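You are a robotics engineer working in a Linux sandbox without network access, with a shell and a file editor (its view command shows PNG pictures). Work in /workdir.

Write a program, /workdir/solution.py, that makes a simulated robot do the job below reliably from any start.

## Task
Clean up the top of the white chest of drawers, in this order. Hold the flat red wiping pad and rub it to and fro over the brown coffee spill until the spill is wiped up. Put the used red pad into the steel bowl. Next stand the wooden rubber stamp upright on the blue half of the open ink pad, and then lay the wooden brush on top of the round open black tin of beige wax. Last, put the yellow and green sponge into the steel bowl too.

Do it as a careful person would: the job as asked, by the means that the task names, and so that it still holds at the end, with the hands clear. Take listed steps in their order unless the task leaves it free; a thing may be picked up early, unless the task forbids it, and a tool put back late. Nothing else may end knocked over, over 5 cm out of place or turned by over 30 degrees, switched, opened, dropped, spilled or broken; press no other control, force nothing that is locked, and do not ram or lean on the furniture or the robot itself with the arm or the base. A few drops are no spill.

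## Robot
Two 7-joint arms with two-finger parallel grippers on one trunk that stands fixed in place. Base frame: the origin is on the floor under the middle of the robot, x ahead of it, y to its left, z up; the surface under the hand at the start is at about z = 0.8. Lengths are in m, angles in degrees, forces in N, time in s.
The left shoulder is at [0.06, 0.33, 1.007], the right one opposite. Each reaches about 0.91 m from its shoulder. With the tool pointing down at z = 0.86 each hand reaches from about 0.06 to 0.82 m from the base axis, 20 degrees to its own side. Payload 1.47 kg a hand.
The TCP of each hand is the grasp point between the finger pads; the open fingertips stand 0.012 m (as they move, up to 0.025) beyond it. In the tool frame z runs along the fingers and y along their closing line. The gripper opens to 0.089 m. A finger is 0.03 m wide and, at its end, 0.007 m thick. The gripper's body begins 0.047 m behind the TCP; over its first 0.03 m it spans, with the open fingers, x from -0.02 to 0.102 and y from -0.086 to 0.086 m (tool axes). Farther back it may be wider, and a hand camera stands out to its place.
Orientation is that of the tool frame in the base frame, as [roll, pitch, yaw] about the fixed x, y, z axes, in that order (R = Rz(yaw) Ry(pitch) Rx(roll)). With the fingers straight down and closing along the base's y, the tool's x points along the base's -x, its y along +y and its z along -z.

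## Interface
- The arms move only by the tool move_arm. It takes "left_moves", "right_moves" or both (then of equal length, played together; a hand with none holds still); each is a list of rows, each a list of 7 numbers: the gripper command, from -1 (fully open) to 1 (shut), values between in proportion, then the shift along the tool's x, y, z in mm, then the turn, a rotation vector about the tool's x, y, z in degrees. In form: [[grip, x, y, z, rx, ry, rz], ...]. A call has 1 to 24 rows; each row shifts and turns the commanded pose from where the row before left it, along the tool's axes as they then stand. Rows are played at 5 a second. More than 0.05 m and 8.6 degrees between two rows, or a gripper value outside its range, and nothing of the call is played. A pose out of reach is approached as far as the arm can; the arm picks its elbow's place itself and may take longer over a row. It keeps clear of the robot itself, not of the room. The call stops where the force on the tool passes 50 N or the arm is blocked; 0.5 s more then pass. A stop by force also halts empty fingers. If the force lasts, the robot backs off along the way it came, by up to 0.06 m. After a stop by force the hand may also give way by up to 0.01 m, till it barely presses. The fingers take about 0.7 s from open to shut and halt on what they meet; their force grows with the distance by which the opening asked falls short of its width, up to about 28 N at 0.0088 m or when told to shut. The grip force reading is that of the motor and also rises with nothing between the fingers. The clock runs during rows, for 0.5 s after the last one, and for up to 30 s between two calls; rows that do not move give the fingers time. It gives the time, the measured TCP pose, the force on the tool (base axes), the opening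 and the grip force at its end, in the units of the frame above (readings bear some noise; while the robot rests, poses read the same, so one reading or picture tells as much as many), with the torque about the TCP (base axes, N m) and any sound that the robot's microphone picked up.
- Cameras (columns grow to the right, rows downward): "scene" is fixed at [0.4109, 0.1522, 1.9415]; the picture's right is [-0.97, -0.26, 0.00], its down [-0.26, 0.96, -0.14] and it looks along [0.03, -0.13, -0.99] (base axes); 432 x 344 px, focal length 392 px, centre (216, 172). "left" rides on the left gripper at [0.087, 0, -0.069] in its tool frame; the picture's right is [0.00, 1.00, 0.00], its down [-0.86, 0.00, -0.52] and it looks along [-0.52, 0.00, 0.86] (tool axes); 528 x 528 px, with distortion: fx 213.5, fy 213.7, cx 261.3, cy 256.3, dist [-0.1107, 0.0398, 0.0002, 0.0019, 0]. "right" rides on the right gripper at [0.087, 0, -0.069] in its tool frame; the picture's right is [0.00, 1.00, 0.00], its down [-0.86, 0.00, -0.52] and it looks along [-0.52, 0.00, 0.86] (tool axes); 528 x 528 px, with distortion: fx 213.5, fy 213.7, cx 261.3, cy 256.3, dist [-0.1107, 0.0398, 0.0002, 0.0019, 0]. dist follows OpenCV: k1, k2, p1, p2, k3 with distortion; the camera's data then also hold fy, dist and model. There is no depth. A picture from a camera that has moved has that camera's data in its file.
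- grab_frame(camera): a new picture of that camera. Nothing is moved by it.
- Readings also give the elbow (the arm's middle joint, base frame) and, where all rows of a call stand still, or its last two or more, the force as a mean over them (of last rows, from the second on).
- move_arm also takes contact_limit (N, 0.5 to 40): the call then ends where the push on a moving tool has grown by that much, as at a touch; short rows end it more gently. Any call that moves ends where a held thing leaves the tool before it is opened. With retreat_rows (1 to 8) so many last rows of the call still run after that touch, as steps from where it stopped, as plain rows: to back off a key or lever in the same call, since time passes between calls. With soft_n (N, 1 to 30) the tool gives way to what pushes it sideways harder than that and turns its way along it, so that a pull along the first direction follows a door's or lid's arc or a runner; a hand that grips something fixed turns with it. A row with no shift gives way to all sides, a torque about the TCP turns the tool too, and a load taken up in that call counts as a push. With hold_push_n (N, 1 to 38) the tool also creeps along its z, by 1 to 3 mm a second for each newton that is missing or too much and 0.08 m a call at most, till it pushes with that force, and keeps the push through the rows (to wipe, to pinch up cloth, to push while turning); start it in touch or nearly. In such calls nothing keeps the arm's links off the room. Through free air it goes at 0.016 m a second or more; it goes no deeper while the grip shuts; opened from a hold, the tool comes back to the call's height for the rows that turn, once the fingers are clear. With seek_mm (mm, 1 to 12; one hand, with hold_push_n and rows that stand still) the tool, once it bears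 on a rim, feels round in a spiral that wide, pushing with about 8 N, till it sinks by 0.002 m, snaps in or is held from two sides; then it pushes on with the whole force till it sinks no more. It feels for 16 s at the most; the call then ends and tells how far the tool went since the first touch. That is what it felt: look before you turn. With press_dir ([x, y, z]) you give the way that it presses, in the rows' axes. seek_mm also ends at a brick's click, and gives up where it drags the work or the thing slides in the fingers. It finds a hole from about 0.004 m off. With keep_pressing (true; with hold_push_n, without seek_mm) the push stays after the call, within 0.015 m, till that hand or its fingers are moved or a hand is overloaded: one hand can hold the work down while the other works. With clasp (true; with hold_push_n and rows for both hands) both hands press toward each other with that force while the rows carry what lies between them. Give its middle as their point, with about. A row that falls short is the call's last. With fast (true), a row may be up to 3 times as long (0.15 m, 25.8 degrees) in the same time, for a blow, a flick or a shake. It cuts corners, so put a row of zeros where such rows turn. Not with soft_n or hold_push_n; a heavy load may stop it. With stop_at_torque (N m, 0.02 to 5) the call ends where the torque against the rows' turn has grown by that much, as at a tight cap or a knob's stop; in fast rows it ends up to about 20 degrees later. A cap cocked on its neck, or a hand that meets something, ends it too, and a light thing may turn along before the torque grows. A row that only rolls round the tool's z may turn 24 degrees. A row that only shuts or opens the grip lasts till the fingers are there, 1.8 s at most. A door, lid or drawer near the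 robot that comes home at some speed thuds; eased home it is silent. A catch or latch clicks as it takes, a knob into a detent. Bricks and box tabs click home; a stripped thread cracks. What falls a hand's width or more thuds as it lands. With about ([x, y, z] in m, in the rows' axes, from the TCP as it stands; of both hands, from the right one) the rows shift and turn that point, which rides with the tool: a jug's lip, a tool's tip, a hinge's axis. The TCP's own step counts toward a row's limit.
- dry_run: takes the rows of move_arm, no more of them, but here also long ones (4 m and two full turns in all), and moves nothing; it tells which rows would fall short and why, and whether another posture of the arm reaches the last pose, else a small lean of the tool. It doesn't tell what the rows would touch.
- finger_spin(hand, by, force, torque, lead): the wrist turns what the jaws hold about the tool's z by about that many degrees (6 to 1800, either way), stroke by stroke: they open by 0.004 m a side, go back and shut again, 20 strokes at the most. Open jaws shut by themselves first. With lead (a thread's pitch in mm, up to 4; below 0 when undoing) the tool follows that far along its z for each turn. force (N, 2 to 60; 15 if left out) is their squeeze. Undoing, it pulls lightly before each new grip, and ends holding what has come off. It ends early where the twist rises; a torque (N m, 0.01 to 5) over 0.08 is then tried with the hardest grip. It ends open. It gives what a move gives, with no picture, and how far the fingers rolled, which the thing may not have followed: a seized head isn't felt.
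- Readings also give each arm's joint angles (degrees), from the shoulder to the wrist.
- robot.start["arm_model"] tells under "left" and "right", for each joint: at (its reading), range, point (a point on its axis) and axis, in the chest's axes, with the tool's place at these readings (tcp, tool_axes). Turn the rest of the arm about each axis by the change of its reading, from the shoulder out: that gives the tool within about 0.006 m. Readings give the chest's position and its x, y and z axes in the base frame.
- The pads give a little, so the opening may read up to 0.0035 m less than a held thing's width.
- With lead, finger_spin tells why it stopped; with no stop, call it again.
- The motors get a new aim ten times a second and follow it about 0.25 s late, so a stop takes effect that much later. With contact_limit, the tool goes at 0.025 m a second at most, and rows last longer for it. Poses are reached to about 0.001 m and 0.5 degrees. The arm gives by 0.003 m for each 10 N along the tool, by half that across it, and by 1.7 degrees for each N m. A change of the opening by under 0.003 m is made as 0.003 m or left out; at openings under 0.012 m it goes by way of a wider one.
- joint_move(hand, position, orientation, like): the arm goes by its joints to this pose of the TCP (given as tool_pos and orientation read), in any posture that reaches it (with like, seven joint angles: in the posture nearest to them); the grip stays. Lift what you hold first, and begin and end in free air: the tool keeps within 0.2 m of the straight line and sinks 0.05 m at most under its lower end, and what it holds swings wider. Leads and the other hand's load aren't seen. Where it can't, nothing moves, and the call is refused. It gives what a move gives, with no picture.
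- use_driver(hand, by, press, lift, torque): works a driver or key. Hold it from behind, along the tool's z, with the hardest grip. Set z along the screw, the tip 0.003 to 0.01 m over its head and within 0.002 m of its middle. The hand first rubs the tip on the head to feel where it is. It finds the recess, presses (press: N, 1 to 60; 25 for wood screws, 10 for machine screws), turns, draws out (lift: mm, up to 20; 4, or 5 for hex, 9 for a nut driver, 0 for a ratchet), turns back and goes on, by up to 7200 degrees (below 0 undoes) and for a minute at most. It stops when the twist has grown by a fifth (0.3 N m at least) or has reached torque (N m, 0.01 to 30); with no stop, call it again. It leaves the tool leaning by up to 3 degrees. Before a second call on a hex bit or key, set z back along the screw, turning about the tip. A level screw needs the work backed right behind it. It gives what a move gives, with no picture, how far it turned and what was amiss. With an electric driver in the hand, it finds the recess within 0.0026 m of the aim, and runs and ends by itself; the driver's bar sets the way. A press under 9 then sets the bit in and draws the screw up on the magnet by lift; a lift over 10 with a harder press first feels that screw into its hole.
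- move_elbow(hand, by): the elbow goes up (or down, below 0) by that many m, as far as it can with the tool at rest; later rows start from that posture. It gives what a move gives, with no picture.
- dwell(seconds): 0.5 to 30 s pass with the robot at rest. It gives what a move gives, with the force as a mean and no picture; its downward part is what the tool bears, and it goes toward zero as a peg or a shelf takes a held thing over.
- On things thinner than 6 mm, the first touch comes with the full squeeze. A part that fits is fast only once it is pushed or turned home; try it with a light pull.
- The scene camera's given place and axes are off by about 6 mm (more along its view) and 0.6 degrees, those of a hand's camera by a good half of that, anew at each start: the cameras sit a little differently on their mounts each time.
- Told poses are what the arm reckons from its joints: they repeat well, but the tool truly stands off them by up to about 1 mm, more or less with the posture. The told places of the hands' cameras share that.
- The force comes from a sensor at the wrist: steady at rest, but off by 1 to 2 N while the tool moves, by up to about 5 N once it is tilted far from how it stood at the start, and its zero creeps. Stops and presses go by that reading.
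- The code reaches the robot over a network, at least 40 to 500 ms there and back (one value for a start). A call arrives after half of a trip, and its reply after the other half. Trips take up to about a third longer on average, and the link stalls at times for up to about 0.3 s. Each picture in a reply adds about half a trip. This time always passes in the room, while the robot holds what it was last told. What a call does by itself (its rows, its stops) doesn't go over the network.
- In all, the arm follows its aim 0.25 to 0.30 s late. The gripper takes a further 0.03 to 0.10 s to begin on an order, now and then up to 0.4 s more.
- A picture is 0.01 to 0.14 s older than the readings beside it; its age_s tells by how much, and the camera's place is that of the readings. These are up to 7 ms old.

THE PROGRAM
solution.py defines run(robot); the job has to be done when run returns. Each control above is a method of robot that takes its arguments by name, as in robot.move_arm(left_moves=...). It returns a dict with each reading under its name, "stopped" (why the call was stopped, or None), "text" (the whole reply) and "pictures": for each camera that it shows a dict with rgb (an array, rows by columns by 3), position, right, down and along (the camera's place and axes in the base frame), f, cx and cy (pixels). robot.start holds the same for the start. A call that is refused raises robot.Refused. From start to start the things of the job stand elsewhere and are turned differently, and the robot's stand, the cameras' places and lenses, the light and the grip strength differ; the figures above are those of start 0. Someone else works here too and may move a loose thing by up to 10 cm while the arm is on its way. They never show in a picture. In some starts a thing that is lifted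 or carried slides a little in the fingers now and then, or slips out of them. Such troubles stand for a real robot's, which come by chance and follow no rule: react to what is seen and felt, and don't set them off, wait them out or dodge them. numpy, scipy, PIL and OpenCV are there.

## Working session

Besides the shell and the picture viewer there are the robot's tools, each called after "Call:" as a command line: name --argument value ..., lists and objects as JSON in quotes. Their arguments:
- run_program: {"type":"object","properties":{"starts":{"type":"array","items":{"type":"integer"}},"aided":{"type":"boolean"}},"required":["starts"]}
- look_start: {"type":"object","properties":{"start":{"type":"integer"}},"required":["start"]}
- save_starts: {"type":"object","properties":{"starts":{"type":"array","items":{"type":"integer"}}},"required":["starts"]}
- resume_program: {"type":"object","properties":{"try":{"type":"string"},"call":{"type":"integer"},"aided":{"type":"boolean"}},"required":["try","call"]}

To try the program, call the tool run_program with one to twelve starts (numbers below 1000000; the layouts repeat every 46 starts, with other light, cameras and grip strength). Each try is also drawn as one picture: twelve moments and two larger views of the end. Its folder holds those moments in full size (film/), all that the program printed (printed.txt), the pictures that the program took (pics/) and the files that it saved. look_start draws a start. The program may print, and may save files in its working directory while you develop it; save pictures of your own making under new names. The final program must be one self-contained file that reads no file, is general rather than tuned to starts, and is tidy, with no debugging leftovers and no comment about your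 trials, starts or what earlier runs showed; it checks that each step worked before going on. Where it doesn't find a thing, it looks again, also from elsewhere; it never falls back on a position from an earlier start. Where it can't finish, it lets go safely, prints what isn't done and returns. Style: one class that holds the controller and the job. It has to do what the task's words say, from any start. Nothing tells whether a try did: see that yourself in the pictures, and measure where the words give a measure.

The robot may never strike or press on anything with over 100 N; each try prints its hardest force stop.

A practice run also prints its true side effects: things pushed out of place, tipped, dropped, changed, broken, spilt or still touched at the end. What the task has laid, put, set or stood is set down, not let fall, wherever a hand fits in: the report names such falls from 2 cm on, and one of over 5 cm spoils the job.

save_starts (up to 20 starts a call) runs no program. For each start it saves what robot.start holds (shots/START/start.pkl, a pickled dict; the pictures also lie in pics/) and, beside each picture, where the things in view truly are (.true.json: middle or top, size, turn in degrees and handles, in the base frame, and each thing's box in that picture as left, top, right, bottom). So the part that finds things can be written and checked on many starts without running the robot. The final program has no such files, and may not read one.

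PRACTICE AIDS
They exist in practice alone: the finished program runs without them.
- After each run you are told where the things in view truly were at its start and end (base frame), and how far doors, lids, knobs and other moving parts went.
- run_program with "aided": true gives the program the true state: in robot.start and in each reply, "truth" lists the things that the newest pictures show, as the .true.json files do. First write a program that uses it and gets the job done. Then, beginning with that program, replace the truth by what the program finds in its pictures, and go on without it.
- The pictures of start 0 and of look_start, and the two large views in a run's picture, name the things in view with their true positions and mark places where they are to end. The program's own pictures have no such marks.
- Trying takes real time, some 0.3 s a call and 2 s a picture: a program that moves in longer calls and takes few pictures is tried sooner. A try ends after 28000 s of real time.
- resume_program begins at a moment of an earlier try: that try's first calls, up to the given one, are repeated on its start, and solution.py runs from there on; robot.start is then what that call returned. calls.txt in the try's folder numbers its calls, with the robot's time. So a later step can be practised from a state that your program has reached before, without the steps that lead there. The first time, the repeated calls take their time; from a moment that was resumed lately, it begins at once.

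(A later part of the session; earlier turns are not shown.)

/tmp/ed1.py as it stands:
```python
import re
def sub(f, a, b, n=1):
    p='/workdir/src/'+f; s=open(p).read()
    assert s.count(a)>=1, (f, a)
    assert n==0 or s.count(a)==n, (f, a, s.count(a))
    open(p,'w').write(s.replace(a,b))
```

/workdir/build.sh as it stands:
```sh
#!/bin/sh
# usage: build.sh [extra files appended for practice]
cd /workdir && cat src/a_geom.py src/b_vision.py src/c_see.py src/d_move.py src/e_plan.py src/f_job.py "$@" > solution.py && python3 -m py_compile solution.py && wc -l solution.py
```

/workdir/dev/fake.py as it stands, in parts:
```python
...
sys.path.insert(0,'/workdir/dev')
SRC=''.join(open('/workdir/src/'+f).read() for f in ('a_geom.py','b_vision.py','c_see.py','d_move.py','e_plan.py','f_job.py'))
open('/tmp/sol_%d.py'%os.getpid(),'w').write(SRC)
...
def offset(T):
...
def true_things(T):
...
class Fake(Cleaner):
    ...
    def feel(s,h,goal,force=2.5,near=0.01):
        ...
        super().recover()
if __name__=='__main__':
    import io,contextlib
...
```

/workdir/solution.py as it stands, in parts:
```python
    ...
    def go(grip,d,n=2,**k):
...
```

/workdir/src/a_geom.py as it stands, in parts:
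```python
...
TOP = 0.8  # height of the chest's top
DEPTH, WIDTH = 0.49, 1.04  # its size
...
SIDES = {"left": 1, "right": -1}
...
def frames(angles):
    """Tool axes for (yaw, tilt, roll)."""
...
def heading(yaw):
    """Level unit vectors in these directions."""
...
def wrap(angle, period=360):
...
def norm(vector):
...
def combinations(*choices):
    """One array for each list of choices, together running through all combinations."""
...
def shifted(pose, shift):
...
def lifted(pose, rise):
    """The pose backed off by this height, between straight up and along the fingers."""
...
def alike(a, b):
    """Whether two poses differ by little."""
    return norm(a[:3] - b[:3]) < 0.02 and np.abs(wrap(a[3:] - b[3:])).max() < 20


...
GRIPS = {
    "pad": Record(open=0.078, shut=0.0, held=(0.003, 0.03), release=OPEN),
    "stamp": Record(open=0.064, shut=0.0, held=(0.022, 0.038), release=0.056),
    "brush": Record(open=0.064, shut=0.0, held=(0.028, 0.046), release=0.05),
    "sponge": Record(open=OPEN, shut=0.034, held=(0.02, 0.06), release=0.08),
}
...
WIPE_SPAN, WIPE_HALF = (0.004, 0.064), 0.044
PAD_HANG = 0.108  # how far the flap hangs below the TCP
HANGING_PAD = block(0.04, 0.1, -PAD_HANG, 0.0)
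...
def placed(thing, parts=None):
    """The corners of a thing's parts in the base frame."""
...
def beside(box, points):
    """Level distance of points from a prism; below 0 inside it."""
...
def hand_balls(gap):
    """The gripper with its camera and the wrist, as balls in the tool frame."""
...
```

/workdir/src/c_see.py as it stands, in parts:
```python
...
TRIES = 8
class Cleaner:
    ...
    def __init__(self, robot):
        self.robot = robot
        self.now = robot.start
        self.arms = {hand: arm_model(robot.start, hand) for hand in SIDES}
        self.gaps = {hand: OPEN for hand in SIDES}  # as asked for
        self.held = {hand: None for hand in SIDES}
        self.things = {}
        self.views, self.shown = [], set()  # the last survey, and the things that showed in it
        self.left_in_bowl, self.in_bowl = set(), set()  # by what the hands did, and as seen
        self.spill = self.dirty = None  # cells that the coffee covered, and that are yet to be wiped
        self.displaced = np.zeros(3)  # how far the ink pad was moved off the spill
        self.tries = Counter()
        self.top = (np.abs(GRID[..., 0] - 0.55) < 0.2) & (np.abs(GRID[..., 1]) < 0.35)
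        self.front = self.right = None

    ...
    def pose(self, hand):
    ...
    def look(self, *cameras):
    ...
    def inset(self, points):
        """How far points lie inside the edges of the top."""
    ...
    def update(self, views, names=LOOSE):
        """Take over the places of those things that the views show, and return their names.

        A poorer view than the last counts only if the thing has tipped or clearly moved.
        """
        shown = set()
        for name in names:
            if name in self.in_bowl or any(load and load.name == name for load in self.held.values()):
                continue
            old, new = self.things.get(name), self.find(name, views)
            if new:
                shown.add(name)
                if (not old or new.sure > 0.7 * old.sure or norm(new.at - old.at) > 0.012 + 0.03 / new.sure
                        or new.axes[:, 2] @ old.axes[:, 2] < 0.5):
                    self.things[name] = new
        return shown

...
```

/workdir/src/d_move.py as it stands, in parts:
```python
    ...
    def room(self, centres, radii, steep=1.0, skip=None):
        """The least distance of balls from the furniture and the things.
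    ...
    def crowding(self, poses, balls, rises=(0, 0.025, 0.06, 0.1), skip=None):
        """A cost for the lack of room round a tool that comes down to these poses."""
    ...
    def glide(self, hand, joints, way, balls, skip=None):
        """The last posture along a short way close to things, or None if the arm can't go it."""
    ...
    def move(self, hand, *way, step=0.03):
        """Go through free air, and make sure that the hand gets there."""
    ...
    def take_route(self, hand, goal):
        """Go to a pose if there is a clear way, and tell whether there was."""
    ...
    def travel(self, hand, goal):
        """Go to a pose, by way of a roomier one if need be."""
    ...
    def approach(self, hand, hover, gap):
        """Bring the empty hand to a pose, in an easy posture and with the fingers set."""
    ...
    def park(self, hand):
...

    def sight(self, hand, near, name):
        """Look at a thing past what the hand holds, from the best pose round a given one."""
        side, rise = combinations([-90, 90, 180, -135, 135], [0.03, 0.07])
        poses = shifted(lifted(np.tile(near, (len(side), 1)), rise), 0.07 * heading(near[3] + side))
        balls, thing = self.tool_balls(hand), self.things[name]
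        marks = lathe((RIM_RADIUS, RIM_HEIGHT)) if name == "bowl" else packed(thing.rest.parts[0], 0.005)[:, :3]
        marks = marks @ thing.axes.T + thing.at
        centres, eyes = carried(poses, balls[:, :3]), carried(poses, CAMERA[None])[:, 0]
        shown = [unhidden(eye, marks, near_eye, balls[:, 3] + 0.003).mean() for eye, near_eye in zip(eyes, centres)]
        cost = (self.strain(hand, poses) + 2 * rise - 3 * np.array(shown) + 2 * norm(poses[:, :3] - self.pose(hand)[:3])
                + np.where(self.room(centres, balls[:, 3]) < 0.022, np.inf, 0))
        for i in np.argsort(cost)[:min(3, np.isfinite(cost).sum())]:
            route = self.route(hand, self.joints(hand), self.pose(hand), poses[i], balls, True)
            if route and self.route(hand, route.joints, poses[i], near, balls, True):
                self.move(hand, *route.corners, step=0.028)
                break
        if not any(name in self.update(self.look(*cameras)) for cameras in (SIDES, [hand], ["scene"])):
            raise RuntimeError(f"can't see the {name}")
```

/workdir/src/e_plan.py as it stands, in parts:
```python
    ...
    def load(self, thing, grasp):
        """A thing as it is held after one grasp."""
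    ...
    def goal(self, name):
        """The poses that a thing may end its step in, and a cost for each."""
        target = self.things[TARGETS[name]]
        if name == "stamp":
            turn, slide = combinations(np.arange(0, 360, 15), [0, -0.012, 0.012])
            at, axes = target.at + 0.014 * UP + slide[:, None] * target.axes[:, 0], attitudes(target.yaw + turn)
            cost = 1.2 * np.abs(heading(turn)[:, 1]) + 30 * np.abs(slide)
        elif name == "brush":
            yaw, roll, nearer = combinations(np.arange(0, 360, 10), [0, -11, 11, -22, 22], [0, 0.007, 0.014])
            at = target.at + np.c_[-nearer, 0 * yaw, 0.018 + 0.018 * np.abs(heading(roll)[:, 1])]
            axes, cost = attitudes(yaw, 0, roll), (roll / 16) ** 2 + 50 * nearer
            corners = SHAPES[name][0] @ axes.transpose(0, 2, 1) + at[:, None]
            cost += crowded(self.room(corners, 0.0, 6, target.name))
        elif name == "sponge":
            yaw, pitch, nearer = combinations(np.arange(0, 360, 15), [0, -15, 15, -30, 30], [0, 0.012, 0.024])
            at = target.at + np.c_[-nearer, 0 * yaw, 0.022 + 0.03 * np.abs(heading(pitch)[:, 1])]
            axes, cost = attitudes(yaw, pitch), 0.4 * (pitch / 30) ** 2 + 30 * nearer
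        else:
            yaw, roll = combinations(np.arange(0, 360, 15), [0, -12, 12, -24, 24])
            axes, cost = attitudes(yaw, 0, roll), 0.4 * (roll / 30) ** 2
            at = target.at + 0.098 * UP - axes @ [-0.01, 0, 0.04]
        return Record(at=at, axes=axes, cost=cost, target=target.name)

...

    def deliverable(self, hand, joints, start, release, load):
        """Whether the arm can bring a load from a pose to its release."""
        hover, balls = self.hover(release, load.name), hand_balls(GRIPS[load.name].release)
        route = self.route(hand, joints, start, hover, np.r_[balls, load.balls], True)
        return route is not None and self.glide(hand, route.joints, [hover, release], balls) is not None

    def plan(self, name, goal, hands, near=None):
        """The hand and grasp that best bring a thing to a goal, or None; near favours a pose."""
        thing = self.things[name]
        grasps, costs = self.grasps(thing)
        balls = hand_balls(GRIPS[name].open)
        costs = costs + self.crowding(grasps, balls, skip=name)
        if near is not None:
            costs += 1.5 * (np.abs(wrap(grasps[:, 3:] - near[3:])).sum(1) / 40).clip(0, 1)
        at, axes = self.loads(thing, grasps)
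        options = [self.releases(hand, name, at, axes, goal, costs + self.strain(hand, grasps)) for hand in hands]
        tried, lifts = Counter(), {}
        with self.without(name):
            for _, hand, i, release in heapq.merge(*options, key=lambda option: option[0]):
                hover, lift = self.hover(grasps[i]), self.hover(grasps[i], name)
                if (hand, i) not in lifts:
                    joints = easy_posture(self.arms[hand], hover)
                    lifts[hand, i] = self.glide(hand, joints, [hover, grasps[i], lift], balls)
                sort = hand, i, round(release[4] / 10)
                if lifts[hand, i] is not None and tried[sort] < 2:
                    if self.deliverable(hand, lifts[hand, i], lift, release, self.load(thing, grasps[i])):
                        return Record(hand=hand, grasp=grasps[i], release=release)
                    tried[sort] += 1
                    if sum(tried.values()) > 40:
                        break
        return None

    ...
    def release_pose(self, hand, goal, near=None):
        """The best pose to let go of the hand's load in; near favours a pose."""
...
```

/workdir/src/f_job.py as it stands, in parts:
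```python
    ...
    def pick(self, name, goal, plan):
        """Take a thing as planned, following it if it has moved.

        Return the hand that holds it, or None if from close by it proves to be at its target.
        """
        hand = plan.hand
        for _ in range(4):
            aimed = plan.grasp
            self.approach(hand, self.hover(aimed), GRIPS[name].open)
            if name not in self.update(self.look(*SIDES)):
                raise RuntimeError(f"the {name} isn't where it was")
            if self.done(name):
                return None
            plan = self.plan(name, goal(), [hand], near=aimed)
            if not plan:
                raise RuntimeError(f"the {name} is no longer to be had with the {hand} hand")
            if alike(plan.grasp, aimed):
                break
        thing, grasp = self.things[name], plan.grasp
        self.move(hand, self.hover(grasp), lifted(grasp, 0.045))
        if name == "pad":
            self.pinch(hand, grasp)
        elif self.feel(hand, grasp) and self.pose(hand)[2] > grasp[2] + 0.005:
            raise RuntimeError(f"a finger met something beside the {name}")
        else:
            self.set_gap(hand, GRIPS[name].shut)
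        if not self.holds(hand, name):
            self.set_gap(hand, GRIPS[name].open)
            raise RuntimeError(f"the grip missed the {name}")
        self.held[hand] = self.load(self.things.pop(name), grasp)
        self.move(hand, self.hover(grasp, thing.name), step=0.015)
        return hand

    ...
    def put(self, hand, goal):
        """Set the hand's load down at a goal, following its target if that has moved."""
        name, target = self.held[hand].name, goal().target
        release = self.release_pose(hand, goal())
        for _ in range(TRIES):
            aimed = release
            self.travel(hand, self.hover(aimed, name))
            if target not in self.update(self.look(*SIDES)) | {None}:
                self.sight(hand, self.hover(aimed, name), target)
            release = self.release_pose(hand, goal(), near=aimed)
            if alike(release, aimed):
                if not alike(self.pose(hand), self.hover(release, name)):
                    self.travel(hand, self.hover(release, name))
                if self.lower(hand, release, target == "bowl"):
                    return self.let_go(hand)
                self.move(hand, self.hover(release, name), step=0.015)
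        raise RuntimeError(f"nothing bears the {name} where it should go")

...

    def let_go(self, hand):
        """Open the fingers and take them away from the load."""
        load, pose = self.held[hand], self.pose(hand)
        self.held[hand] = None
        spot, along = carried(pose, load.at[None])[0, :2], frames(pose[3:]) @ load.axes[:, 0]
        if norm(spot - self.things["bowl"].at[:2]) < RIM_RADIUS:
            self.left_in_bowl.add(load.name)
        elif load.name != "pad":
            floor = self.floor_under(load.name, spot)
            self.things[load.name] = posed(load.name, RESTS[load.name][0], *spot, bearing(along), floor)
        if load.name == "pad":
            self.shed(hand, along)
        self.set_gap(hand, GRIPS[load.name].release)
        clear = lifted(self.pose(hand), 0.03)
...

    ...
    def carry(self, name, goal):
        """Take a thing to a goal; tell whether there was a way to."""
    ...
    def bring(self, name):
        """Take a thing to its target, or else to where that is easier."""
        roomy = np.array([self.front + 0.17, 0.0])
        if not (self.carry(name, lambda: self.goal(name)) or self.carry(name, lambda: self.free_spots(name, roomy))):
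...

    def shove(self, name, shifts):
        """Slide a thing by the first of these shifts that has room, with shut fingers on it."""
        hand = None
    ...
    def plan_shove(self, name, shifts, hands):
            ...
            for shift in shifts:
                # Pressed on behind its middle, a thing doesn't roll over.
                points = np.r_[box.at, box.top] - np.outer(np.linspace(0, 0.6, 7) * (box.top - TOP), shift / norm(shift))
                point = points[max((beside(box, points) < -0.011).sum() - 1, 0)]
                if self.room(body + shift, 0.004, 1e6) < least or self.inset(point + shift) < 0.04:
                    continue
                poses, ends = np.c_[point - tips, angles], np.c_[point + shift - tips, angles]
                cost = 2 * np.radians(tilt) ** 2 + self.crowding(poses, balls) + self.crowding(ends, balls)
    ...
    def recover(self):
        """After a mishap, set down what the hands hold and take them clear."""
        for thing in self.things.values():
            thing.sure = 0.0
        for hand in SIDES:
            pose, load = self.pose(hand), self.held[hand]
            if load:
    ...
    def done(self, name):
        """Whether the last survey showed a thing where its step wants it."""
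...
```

```bash
cd /workdir; python3 - <<'EOF'
exec(open('/tmp/ed1.py').read())
sub('a_geom.py','''    """Whether two poses differ by little."""
    return norm(a[:3] - b[:3]) < 0.02 and np.abs(wrap(a[3:] - b[3:])).max() < 20
''','''    """Whether poses differ by little."""
    return (norm((a - b)[..., :3]) < 0.02) & (np.abs(wrap((a - b)[..., 3:])).max(-1) < 20)
''')
sub('a_geom.py','PAD_HANG = 0.108','PAD_HANG = 0.112')
sub('c_see.py','''        self.tries = Counter()
''','''        self.tries = Counter()
        self.aim, self.failed = None, []  # the grasp under way, and those that went wrong
''')
sub('c_see.py','''                        or new.axes[:, 2] @ old.axes[:, 2] < 0.5):''','''                        or new.axes[:, 2] @ old.axes[:, 2] < 0.5 and new.sure > 1.2):''')
sub('d_move.py','''    def sight(self, hand, near, name):''','''    def inspect(self, name):
        """Look at a thing from close by."""
        x, y, _ = self.things[name].at
        hand = "left" if y > 0 else "right"
        if any(self.take_route(hand, np.array([x - back, y, TOP + 0.16, 0, 30, 0])) for back in (0.06, 0.12, 0.2)):
            self.update(self.look(*SIDES))
            self.park(hand)

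    def sight(self, hand, near, name):''')
sub('e_plan.py','''    def deliverable(self, hand, joints, start, release, load):
        """Whether the arm can bring a load from a pose to its release."""
        hover, balls = self.hover(release, load.name), hand_balls(GRIPS[load.name].release)
        route = self.route(hand, joints, start, hover, np.r_[balls, load.balls], True)
        return route is not None and self.glide(hand, route.joints, [hover, release], balls) is not None
''','''    def descent(self, release, load):
        """Three poses that lead down to a release; the pad is laid down from its flap's end."""
        if load.name != "pad":
            return self.hover(release, load.name), lifted(release, 0.035), release
        over = shifted(release, 0.06 * frames(release[3:]) @ load.axes[:, 0])
        return self.hover(over, "pad"), lifted(over, 0.1), release

    def deliverable(self, hand, joints, start, release, load):
        """Whether the arm can bring a load from a pose to its release."""
        way, balls = self.descent(release, load), hand_balls(GRIPS[load.name].release)
        route = self.route(hand, joints, start, way[0], np.r_[balls, load.balls], True)
        return route is not None and self.glide(hand, route.joints, way, balls) is not None
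''')
sub('e_plan.py','''        costs = costs + self.crowding(grasps, balls, skip=name)
''','''        costs = costs + self.crowding(grasps, balls, skip=name) + sum(0.7 * alike(grasps, bad) for bad in self.failed)
''')
sub('e_plan.py','''axes @ [-0.01, 0, 0.04]''','''axes @ [-0.005, 0, 0.04]''')
sub('f_job.py','''            aimed = plan.grasp
            self.approach(hand, self.hover(aimed), GRIPS[name].open)
''','''            self.aim = plan.grasp
            self.approach(hand, self.hover(self.aim), GRIPS[name].open)
''')
sub('f_job.py','''            plan = self.plan(name, goal(), [hand], near=aimed)
''','''            plan = self.plan(name, goal(), [hand], near=self.aim)
''')
sub('f_job.py','''            if alike(plan.grasp, aimed):
                break
        thing, grasp = self.things[name], plan.grasp
''','''            if alike(plan.grasp, self.aim):
                break
        grasp, self.things[name].sure = plan.grasp, 0.0
''')
sub('f_job.py','''        self.held[hand] = self.load(self.things.pop(name), grasp)
        self.move(hand, self.hover(grasp, thing.name), step=0.015)
''','''        self.aim, self.held[hand] = None, self.load(self.things.pop(name), grasp)
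        self.move(hand, self.hover(grasp, name), step=0.015)
''')
s=open('/workdir/src/f_job.py').read()
a=s.index('        name, target = self.held[hand].name, goal().target'); b=s.index('    def let_go(self, hand):')
s=s[:a]+'''        load, target = self.held[hand], goal().target
        release = self.release_pose(hand, goal())
        for _ in range(TRIES):
            hover, _, aimed = self.descent(release, load)
            self.travel(hand, hover)
            if target not in self.update(self.look(*SIDES)) | {None}:
                self.sight(hand, hover, target)
            hover, low, release = self.descent(self.release_pose(hand, goal(), near=aimed), load)
            if alike(release, aimed):
                if not alike(self.pose(hand), hover):
                    self.travel(hand, hover)
                self.move(hand, low, step=0.015)
                if self.lower(hand, release, target == "bowl"):
                    return self.let_go(hand)
                self.move(hand, hover, step=0.015)
        raise RuntimeError(f"nothing bears the {load.name} where it should go")

    def lower(self, hand, release, into_bowl):
        """Bring the load down by feel, and tell whether it may be let go."""
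        if self.held[hand].name == "pad":
            self.feel(hand, release, 4)
        elif into_bowl:
            self.feel(hand, lifted(release, -0.016), near=0.02)
        else:
            return self.feel(hand, lifted(release, -0.007))
        return True

'''+s[b:]
a=s.index('        roomy = np.array([self.front + 0.17, 0.0])'); b=s.index('    def shove(self, name, shifts):')
s=s[:a]+'''        target = functools.partial(self.goal, name)
        roomy = functools.partial(self.free_spots, name, np.array([self.front + 0.17, 0.0]))
        if not self.carry(name, target):
            self.inspect(name)
            if not (self.done(name) or self.carry(name, target) or self.carry(name, roomy)):
                self.shove(name, 0.08 * heading(180 + np.array([0, -15, 15, -30, 30, -45, 45, -60, 60])))

'''+s[b:]
open('/workdir/src/f_job.py','w').write(s)
sub('f_job.py','''                # Pressed on behind its middle, a thing doesn't roll over.
                points = np.r_[box.at, box.top] - np.outer(np.linspace(0, 0.6, 7) * (box.top - TOP), shift / norm(shift))
                point = points[max((beside(box, points) < -0.011).sum() - 1, 0)]
                if self.room(body + shift, 0.004, 1e6) < least or self.inset(point + shift) < 0.04:
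                    continue
''','''                # A thing doesn't roll over if more than its height of it lies ahead of the fingers.
                ahead = (box.top - TOP) * shift / norm(shift)
                points = np.r_[box.at, box.top] - np.outer(np.linspace(0, 0.6, 7), ahead)
                point = points[max((beside(box, points) < -0.011).sum() - 1, 0)]
                if (beside(box, point + 1.05 * ahead) > 0 or self.room(body + shift, 0.004, 1e6) < least
                        or self.inset(point + shift) < 0.04):
                    continue
''')
sub('f_job.py','''        for thing in self.things.values():
            thing.sure = 0.0
        for hand in SIDES:
            pose, load''','''        if self.aim is not None:
            self.aim, self.failed = None, self.failed + [self.aim]
        for hand in SIDES:
            pose, load''')
EOF
(python3 dev/fake.py $(seq 0 2 45) > /tmp/o0 2>&1 & python3 dev/fake.py $(seq 1 2 45) > /tmp/o1 2>&1; wait); cat /tmp/o0 /tmp/o1 | sort -n | cut -c1-420
```

```text
0 cpu 8 sim 174 calls 73 pad r g[33 0 -4] r[-0 -0 0] | stroke 15 0.08 1.00 | stamp l g[0 0 0] r[-55 -0  0] | brush l g[23 40 0] r[-60 40  0] | sponge l g[335  0  0] r[-60 -0  0] | sponge r g[330 15  0] r[-0 -0 -0] ['All done.']
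1 cpu 6 sim 143 calls 58 pad r g[15 0 -4] r[-0 12 -0] | stroke 15 0.10 1.00 | stamp l g[270  0  0] r[17 -0 0] | brush l g[-26 28 -0] r[-66 27 12] | sponge r g[101 40  0] r[ 0 25 0] ['All done.']
2 cpu 7 sim 157 calls 65 pad r g[-54  0 -4] r[-15 -0  0] | stroke -0 0.11 1.00 | stamp l g[330  0  0] r[-18 -0  0] | brush r g[72 40 0] r[60 40 -0] | sponge r g[49 28 0] r[-0 13 0] ['All done.']
3 cpu 7 sim 141 calls 59 pad r g[92 0 4] r[-0 -0 0] | stroke -15 0.07 1.00 | stamp l g[300  0  0] r[20 -0 0] | brush r g[52 40 0] r[60 40 0] | sponge r g[11 15 0] r[-0 -0 -0] ['All done.']
4 cpu 7 sim 172 calls 71 pad r g[8 0 4] r[-0 -0 0] | stroke 15 0.07 1.00 | stamp l g[285  0  0] r[23 -0 0] | brush r g[67 28 0] r[40 28 0] | SHOVE sponge [-0.077 -0.021] | sponge r g[342 28  0] r[15 13 -0] ['All done.']
5 cpu 9 sim 176 calls 75 pad r g[21 0 -4] r[-0 -0 0] | stroke 15 0.10 1.00 | stamp l g[60 42 0] r[-37 42  0] | brush l g[-42 40 -0] r[-60 40 -0] | sponge l g[319  0  0] r[-30 -0  0] | sponge r g[330 15  0] r[15 -0 0] ['All done.']
6 cpu 8 sim 144 calls 59 pad r g[359  0  4] r[-0 -0 0] | stroke 30 0.10 1.00 | stamp l g[0 0 0] r[-40 -0  0] | brush l g[14 28 0] r[-50 28 -0] | sponge r g[55 28 0] r[-0 -2 0] ['All done.']
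7 cpu 7 sim 145 calls 57 pad r g[107  0  4] r[30 -0 0] | stroke 45 0.11 1.00 | stamp l g[345  0  0] r[-12 -0  0] | brush r g[74 15 0] r[40 15 -0] | sponge r g[ 1 40 0] r[45 10 -0] ['All done.']
8 cpu 10 sim 167 calls 63 pad r g[82 0 4] r[-0 -0 0] | stroke 30 0.11 1.00 | stamp l g[ 0 30 0] r[-52 30  0] | TROUBLE no way to get at the brush | TROUBLE no way to get at the brush | TROUBLE no way to get at the brush | TROUBLE no way to get at the brush | TROUBLE no way to get at the brush | TROUBLE no way to get at the brush | TROUBLE no way to get at the brush | TROUBLE no way to get at the brush | sponge l g[33
9 cpu 6 sim 144 calls 60 pad r g[42 0 -4] r[15 -0 0] | stroke -105 0.06 1.00 | stamp r g[75 0 0] r[31 -0 0] | brush l g[-65 15 -0] r[-60 15 -0] | sponge r g[29 28 0] r[15 13 -0] ['All done.']
10 cpu 10 sim 212 calls 88 SHOVE ink pad [0.017 0.017] | pad r g[-6 0 4] r[-0 -0 0] | stroke 45 0.07 1.00 | stamp l g[330  0  0] r[-21 -0  0] | brush r g[-35 28 -0] r[60 28 0] | SHOVE sponge [-0.077  0.021] | sponge l g[278 15  0] r[-30 15  0] | sponge r g[120 15  0] r[-0 -0 0] ['All done.']
11 cpu 9 sim 172 calls 72 pad r g[-13  0 -4] r[-30 -0  0] | stroke 30 0.10 1.00 | stamp l g[315  0  0] r[-8 -0 0] | brush l g[-39 28 -0] r[-60 28  0] | sponge l g[322  0  0] r[-60 -0  0] | sponge r g[330 15  0] r[-45  0 -0] ['All done.']
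12 cpu 10 sim 195 calls 82 SHOVE ink pad [0.024 0.   ] | pad r g[366  0  4] r[-0 -0 0] | stroke 15 0.10 1.00 | stamp l g[345  0  0] r[-42 -0  0] | brush l g[ 1 15 0] r[10 15 -0] | sponge l g[84 28 0] r[-60 28  0] | sponge r g[30 15 0] r[-0 -0 0] ['All done.']
13 cpu 9 sim 175 calls 73 pad r g[99 0 4] r[-0 -0 0] | stroke -45 0.08 1.00 | stamp r g[45 15 0] r[25 15 0] | brush l g[249 28  0] r[-50 28  0] | sponge l g[343 50  0] r[-30 50  0] | sponge r g[330 15  0] r[-0 -0 -0] ['All done.']
14 cpu 10 sim 178 calls 75 pad r g[26 0 -4] r[-15 -0  0] | stroke 45 0.10 1.00 | stamp l g[315 15  0] r[12 15 0] | brush l g[15 28 0] r[-50 28  0] | sponge l g[353 40  0] r[-60 40 -0] | sponge r g[330 15  0] r[45 -0 -0] ['All done.']
15 cpu 8 sim 147 calls 61 pad r g[ 5 0 -4] r[-45 -0  0] | stroke -45 0.09 1.00 | stamp l g[0 0 0] r[-63 -0  0] | brush l g[-75 28 -0] r[-60 28  0] | sponge r g[360 15  0] r[45 -0 0] ['All done.']
16 cpu 7 sim 146 calls 60 pad r g[338  0  4] r[30 -0 0] | stroke 0 0.10 1.00 | stamp l g[315  0  0] r[-20 -0  0] | brush r g[27 28 0] r[60 28 0] | sponge r g[96 15 0] r[45 -0 0] ['All done.']
17 cpu 7 sim 145 calls 60 pad r g[-10  0 -4] r[15 -0 0] | stroke -15 0.10 1.00 | stamp r g[60 0 0] r[61 -0 0] | brush l g[-114  40  -0] r[-50 40 -0] | sponge r g[62 28 0] r[-90 13  0] ['All done.']
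18 cpu 9 sim 179 calls 72 pad r g[-37  0 -4] r[-15 -0  0] | stroke 45 0.10 1.00 | stamp l g[315  0  0] r[-25 -0  0] | SHOVE brush [-0.069  0.04 ] | brush l g[-65 28 -0] r[-40 28  0] | sponge r g[56 28 0] r[-15 13 -0] ['All done.']
19 cpu 7 sim 149 calls 60 pad r g[97 0 4] r[30 -0 0] | stroke -90 0.06 1.00 | stamp l g[0 0 0] r[39 -0 0] | brush l g[-4 40 -0] r[-60 40  0] | sponge r g[352 50  0] r[15 20 -0] ['All done.']
20 cpu 6 sim 138 calls 57 pad r g[360  0  4] r[-0 -0 0] | stroke 30 0.10 1.00 | stamp l g[345  0  0] r[24 -0 0] | brush r g[62 50 0] r[20 50 0] | sponge r g[90 15 0] r[-0 -0 -0] ['All done.']
21 cpu 8 sim 170 calls 72 pad r g[387  0  4] r[-0 -0 0] | stroke -15 0.10 1.00 | stamp r g[75 0 0] r[13 -0 0] | brush r g[33 28 0] r[ 76 27 -12] | sponge l g[318 28  0] r[-30 28  0] | sponge r g[330 28  0] r[-0 13 -0] ['All done.']
22 cpu 8 sim 153 calls 63 pad r g[ 4 0 -4] r[-0 -0 0] | stroke 45 0.10 1.00 | stamp r g[90 0 0] r[12 -0 0] | brush r g[-7 40 -0] r[30 40 0] | sponge r g[354 40  0] r[ 0 10 0] ['All done.']
23 cpu 9 sim 178 calls 70 pad r g[-37  0 -4] r[ 0 -0 0] | stroke 45 0.10 1.00 | stamp l g[285  0  0] r[ 8 -0 0] | SHOVE brush [-0.057 -0.057] | brush r g[83 28 0] r[ 66 27 -12] | sponge r g[91 15 0] r[ 0 -0 0] ['All done.']
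24 cpu 7 sim 132 calls 55 pad r g[98 0 4] r[15 -0 0] | stroke 15 0.10 1.00 | stamp l g[330  0  0] r[-7 -0 0] | brush l g[-75 15 -0] r[-60 15  0] | sponge l g[317  0  0] r[-45 30  0] ['All done.']
25 cpu 7 sim 140 calls 58 pad r g[103  0  4] r[15 -0 0] | stroke 0 0.10 1.00 | stamp l g[285  0  0] r[-4 -0 0] | brush l g[-14 40 -0] r[-30 40  0] | sponge l g[335 40  0] r[-60 25  0] ['All done.']
26 cpu 9 sim 175 calls 73 pad r g[-47  0 -4] r[-0 -0 0] | stroke -30 0.09 1.00 | stamp l g[300 15  0] r[26 15 0] | brush l g[-66 40 -0] r[-60 40  0] | sponge l g[304  0  0] r[-60 -0  0] | sponge r g[120 15  0] r[ 0 -0 -0] ['All done.']
27 cpu 7 sim 144 calls 60 pad r g[75 0 4] r[ 0 -0 0] | stroke 0 0.09 1.00 | stamp l g[345  0  0] r[-47 -0  0] | brush r g[45 40 0] r[ 79 39 -14] | sponge r g[41 28 0] r[-0 13 -0] ['All done.']
28 cpu 9 sim 169 calls 73 pad r g[353  0  4] r[-0 -0 0] | stroke -90 0.06 1.00 | stamp l g[315  0  0] r[ 4 -0 0] | brush l g[ 4 28 0] r[-60 28  0] | sponge l g[317  0  0] r[-60 -0  0] | sponge r g[150 15  0] r[-0 -0 -0] ['All done.']
29 cpu 9 sim 182 calls 74 pad r g[95 0 4] r[ 0 -0 0] | stroke 15 0.10 1.00 | stamp l g[30 42 0] r[-40 42 -0] | brush l g[-35 50 -0] r[-60 50  0] | sponge l g[310  0  0] r[-30 -0  0] | sponge r g[300 15  0] r[-0 -0 -0] ['All done.']
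30 cpu 7 sim 139 calls 55 pad r g[106  0  4] r[-0 -0 0] | stroke 15 0.10 1.00 | stamp l g[270  0  0] r[-38 -0  0] | brush l g[-82 15 -0] r[-60 15 -0] | sponge r g[96 15 0] r[ 0 -0 0] ['All done.']
31 cpu 12 sim 163 calls 65 SHOVE pad [0.028 0.028] | pad r g[90 0 4] r[-0 -0 0] | stroke -45 0.09 1.00 | stamp l g[15 0 0] r[-67 -0  0] | brush r g[95 28 0] r[40 28 -0] | sponge r g[80 40 0] r[15 10 -0] ['All done.']
32 cpu 6 sim 142 calls 59 pad r g[-11  0 -4] r[15 -0 0] | stroke 15 0.10 1.00 | stamp l g[0 0 0] r[-33 -0  0] | brush l g[-101  40  -0] r[-60 40  0] | sponge l g[276  0  0] r[-30 30 -0] ['All done.']
33 cpu 8 sim 169 calls 67 pad r g[180  0  4] r[15 -0 0] | stroke -90 0.07 1.00 | stamp l g[345 15  0] r[-18 15  0] | brush l g[-51 40 -0] r[-60 40  0] | SHOVE sponge [-0.08  0.  ] | sponge r g[98 28 0] r[15 13 0] ['All done.']
34 cpu 7 sim 135 calls 55 pad r g[410  0  4] r[-0 -0 0] | stroke 15 0.11 1.00 | stamp l g[285  0  0] r[11 -0 0] | brush l g[-14 40 -0] r[-50 40 -0] | sponge r g[74 15 0] r[-0 -0 0] ['All done.']
35 cpu 8 sim 147 calls 61 pad r g[111  0  4] r[45 -0 0] | stroke 165 0.10 1.00 | stamp l g[285  0  0] r[ 4 -0 0] | brush l g[ 0 28 0] r[-20 28  0] | sponge r g[51 28 0] r[15 13 -0] ['All done.']
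36 cpu 6 sim 140 calls 58 pad r g[77 0 4] r[15 -0 0] | stroke 30 0.10 1.00 | stamp l g[285  0  0] r[-4 -0 0] | brush l g[-35 28 -0] r[-60 28  0] | sponge r g[33 15 0] r[45 -0 -0] ['All done.']
37 cpu 7 sim 134 calls 56 pad r g[25 0 -4] r[-0 -0 0] | stroke 45 0.10 1.00 | stamp l g[0 0 0] r[-29 -0  0] | brush r g[69 28 0] r[60 28 0] | sponge r g[87 15 0] r[-0 -0 -0] ['All done.']
38 cpu 7 sim 133 calls 55 pad r g[414  0  4] r[-0 12 0] | stroke 30 0.10 1.00 | stamp l g[300  0  0] r[ 3 -0 0] | brush r g[-4 15 -0] r[20 15 -0] | sponge r g[91 28 0] r[-30 13 -0] ['All done.']
39 cpu 8 sim 148 calls 61 pad r g[92 0 4] r[-0 -0 0] | stroke 90 0.08 1.00 | stamp l g[60 15 0] r[-45 15 -0] | brush r g[-2 28 -0] r[50 28 0] | sponge r g[ 6 15 0] r[-0 -0 0] ['All done.']
40 cpu 8 sim 149 calls 60 pad r g[14 0 -4] r[-0 -0 0] | stroke -0 0.10 1.00 | stamp l g[ 0 15 0] r[-54 15  0] | brush l g[-84 28 -0] r[-50 28  0] | sponge r g[40 40 0] r[-0 10 0] ['All done.']
41 cpu 8 sim 147 calls 60 pad r g[91 0 4] r[15 -0 0] | stroke -0 0.10 1.00 | stamp l g[285  0  0] r[16 -0 0] | brush l g[37 28 0] r[-66 27 12] | sponge r g[153 15  0] r[15 -0 0] ['All done.']
42 cpu 12 sim 144 calls 59 pad r g[449  0  4] r[15 12 0] | stroke 15 0.10 1.00 | stamp l g[330  0  0] r[-7 -0 0] | brush l g[ 0 40 0] r[-60 40  0] | sponge r g[63 28 0] r[15 13 -0] ['All done.']
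43 cpu 8 sim 146 calls 60 pad r g[34 0 4] r[30 12 -0] | stroke 90 0.08 1.00 | stamp l g[0 0 0] r[ 2 -0 0] | brush l g[29 40 0] r[-60 40 -0] | sponge r g[ 8 28 0] r[30 13 -0] ['All done.']
44 cpu 7 sim 141 calls 58 pad r g[ 6 0 -4] r[15 -0 0] | stroke 30 0.10 1.00 | stamp l g[285  0  0] r[ 8 -0 0] | brush l g[-42 28 -0] r[-66 27 12] | sponge l g[322  0  0] r[-30 30  0] ['All done.']
45 cpu 9 sim 193 calls 82 SHOVE ink pad [0.    0.024] | pad r g[23 0 -4] r[-0 -0 0] | stroke 75 0.08 1.00 | stamp r g[75 0 0] r[40 -0 0] | brush r g[50 40 0] r[60 40 0] | sponge l g[337 50  0] r[-60 50  0] | sponge r g[330 15  0] r[ 0 -0 0] ['All done.']
```

```bash
cd /workdir; cat dev/common.py; cat > /tmp/lay.py <<'EOF'
import sys
A=sys.argv[1:]; sys.argv=sys.argv[:1]
exec(open('/workdir/dev/fake.py').read().split("if __name__")[0])
ims=[]
for st in map(int,A):
    d,T=load(st); W=true_things(T); off=offset(T); im=np.full((420,760,3),255,np.uint8)
    def px(p): return np.stack([(0.68-p[...,1])*650,(0.92-p[...,0])*650],-1).astype(np.int32)
    f,r=0.34+off[0],-0.40+off[1]
    cv2.polylines(im,[px(np.array([[f,r],[f+DEPTH,r],[f+DEPTH,r+WIDTH],[f,r+WIDTH]]))],True,(0,0,0),1)
    for n,t in W.items():
        for p in placed(t): cv2.polylines(im,[cv2.convexHull(px(p))],True,(200,0,0),1)
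        cv2.putText(im,n,tuple(map(int,px(t.at))),0,0.4,(0,0,200),1)
    cv2.putText(im,f'{st} front {f:.3f} brush {W["brush"].at[:2]} yaw {W["brush"].yaw:.0f}',(5,410),0,0.5,(0,0,0),1)
    ims.append(im)
if len(ims)%2: ims.append(np.full_like(ims[0],255))
cv2.imwrite('/workdir/view/m.png',np.vstack([np.hstack(ims[i:i+2]) for i in range(0,len(ims),2)])[...,::-1])
EOF
python3 /tmp/lay.py 8 18 23 33
```

```text
import pickle, json, numpy as np, cv2
def load(s):
    d=pickle.load(open(f'/workdir/shots/{s}/start.pkl','rb'))
    T={}
    for c in ['scene','left','right']:
        for t in json.load(open(f'/workdir/shots/{s}/pics/000_{c}.true.json'))['things']:
            T.setdefault(t['name'],t)
    return d,T
def save(name,rgb):
    cv2.imwrite('/workdir/view/'+name,np.ascontiguousarray(rgb[:,:,::-1]))
def tile(ims,cols):
    h=max(i.shape[0] for i in ims); w=max(i.shape[1] for i in ims)
    rows=(len(ims)+cols-1)//cols
    out=np.zeros((rows*h,cols*w,3),np.uint8)
    for k,i in enumerate(ims):
        out[(k//cols)*h:(k//cols)*h+i.shape[0],(k%cols)*w:(k%cols)*w+i.shape[1]]=i
    return out
def label(im,t):
    im=np.ascontiguousarray(im); cv2.putText(im,str(t),(4,18),cv2.FONT_HERSHEY_SIMPLEX,0.6,(255,0,255),2); return im
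def project(p,P):
    P=np.asarray(P,float); d=P-p['position']
    x=d@p['right']; y=d@p['down']; z=d@p['along']
    zz=np.where(z>1e-3,z,np.nan)
    x=x/zz; y=y/zz
    if 'dist' in p:
        k1,k2,p1,p2,k3=p['dist']; r2=x*x+y*y
        g=1+k1*r2+k2*r2*r2+k3*r2**3
        x,y=x*g+2*p1*x*y+p2*(r2+2*x*x), y*g+p1*(r2+2*y*y)+2*p2*x*y
    return np.stack([p['cx']+p['f']*x,p['cy']+p.get('fy',p['f'])*y],-1)
def top(p,z=0.8,res=0.002,x0=0.15,x1=0.95,y0=-0.6,y1=0.7):
    xs=np.arange(x1,x0,-res); ys=np.arange(y1,y0,-res)
    X,Y=np.meshgrid(xs,ys,indexing='ij')
    uv=np.nan_to_num(project(p,np.stack([X,Y,np.full_like(X,z)],-1)),nan=-10).astype(np.float32)
    return cv2.remap(p['rgb'],uv[...,0],uv[...,1],cv2.INTER_CUBIC)
def loadpic(f):
    p=json.load(open(f[:-4]+'.json')); p={k:(np.array(v) if isinstance(v,list) else v) for k,v in p.items()}
    p['rgb']=np.ascontiguousarray(cv2.imread(f)[:,:,::-1]); return p
def grid(im,res,x1,y1,step=0.02):
    im=np.ascontiguousarray(im)
    for i in range(im.shape[0]):
        x=x1-i*res
        if abs(x/step-round(x/step))<res/step/2: im[i,::4]=(0,160,255); cv2.putText(im,'%.2f'%x,(0,i),0,0.3,(0,0,255))
    for j in range(im.shape[1]):
        y=y1-j*res
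        if abs(y/step-round(y/step))<res/step/2: im[::4,j]=(0,160,255); cv2.putText(im,'%.2f'%y,(j-12,im.shape[0]-3),0,0.3,(0,0,255))
    return im
```

View /workdir/view/m.png

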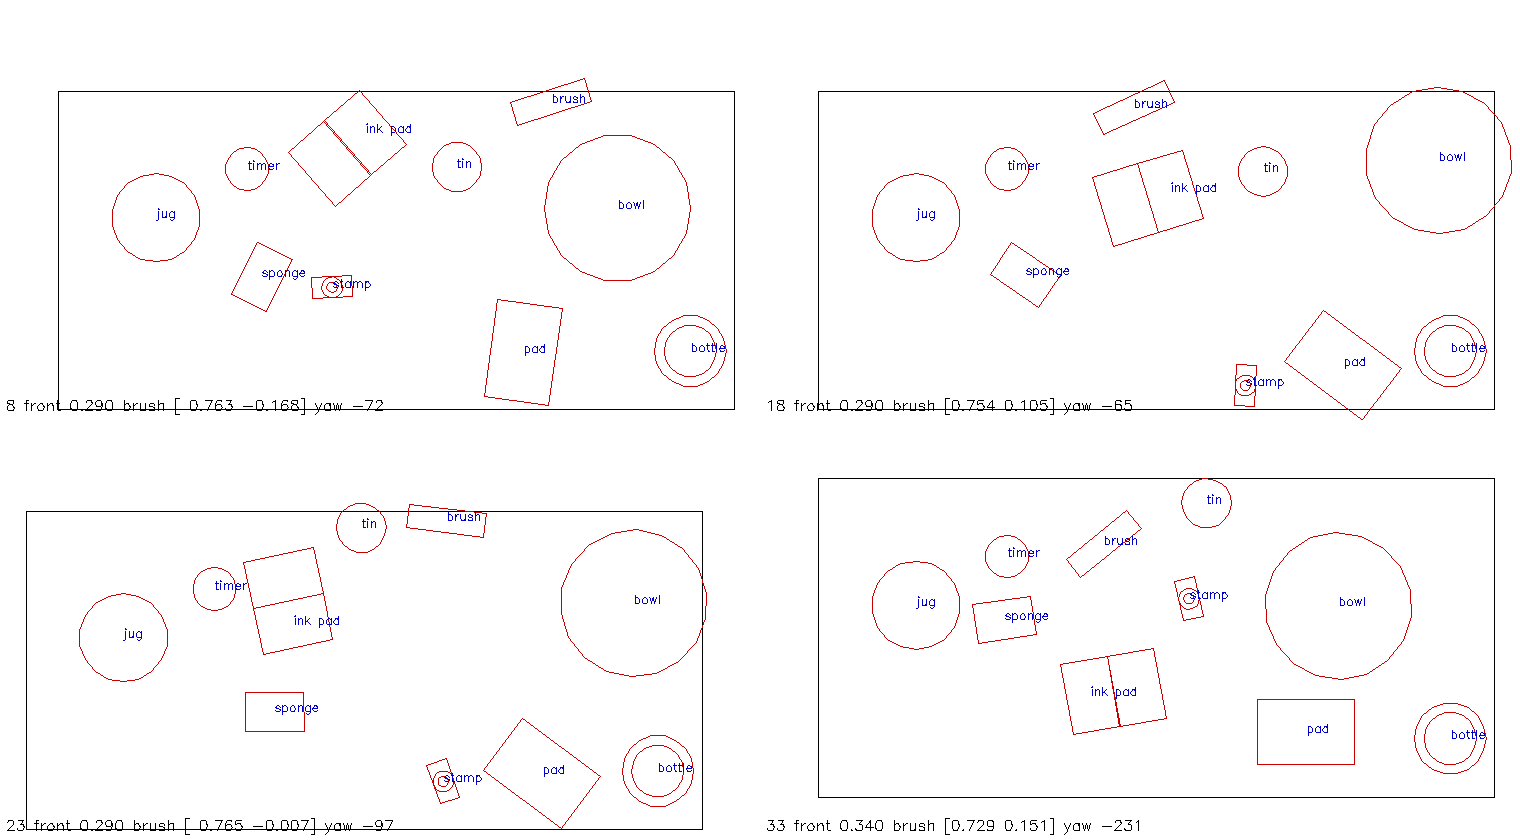

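```bash
cd /workdir; python3 - <<'EOF'
exec(open('/tmp/ed1.py').read())
sub('f_job.py','''                self.shove(name, 0.08 * heading(180 + np.array([0, -15, 15, -30, 30, -45, 45, -60, 60])))
''','''                length, turn = combinations([0.08, 0.06, 0.04], np.arange(-70, 71, 10))
                shifts = length[:, None] * heading(180 + turn)
                self.shove(name, shifts[np.argsort(shifts[:, 0])])
''')
EOF
(python3 dev/fake.py 8 18 10 > /tmp/o0 2>&1 & python3 dev/fake.py 23 33 4 > /tmp/o1 2>&1; wait); cat /tmp/o0 /tmp/o1 | sort -n | cut -c1-520
```

```text
4 cpu 7 sim 172 calls 71 pad r g[8 0 4] r[-0 -0 0] | stroke 15 0.07 1.00 | stamp l g[285  0  0] r[23 -0 0] | brush r g[67 28 0] r[40 28 0] | SHOVE sponge [-0.079 -0.014] | sponge r g[342 28  0] r[15 13 -0] ['All done.']
8 cpu 8 sim 165 calls 68 pad r g[82 0 4] r[-0 -0 0] | stroke 30 0.11 1.00 | stamp l g[ 0 30 0] r[-52 30  0] | SHOVE brush [-0.061  0.051] | brush l g[-72 40 -0] r[ 0 40 0] | sponge l g[334  0  0] r[-45 30  0] ['All done.']
10 cpu 9 sim 211 calls 88 SHOVE ink pad [0.017 0.017] | pad r g[-6 0 4] r[-0 -0 0] | stroke 45 0.07 1.00 | stamp l g[330  0  0] r[-21 -0  0] | brush r g[-35 28 -0] r[60 28 0] | SHOVE sponge [-0.079  0.014] | sponge l g[278 15  0] r[-30 15  0] | sponge r g[120 15  0] r[ 0 -0 0] ['All done.']
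18 cpu 9 sim 179 calls 72 pad r g[-37  0 -4] r[-15 -0  0] | stroke 45 0.10 1.00 | stamp l g[315  0  0] r[-25 -0  0] | SHOVE brush [-0.069  0.04 ] | brush l g[-65 28 -0] r[-40 28  0] | sponge r g[56 28 0] r[-15 13 -0] ['All done.']
23 cpu 8 sim 178 calls 70 pad r g[-37  0 -4] r[ 0 -0 0] | stroke 45 0.10 1.00 | stamp l g[285  0  0] r[ 8 -0 0] | SHOVE brush [-0.051 -0.061] | brush r g[83 28 0] r[ 66 27 -12] | sponge r g[91 15 0] r[ 0 -0 0] ['All done.']
33 cpu 7 sim 169 calls 67 pad r g[180  0  4] r[15 -0 0] | stroke -90 0.07 1.00 | stamp l g[345 15  0] r[-18 15  0] | brush l g[-51 40 -0] r[-60 40  0] | SHOVE sponge [-0.08  0.  ] | sponge r g[98 28 0] r[15 13 0] ['All done.']
```

```bash
cd /workdir; ./build.sh dev/trace.py; cat dev/lg.sh
```

```text
1663 solution.py
#!/bin/sh
# usage: lg.sh RUN  -> compact log
grep -v "SURVEY\|    \. " /workdir/runs/$1/log.txt | sed -E 's/\| [a-z]{3} = e[0-9]( a-?[0-9])? //g; s/bow = e[0-9] //; s/cpu[0-9.]+//; s/  +/ /g; s/np.int64//' | cut -c1-${2:-150}
```

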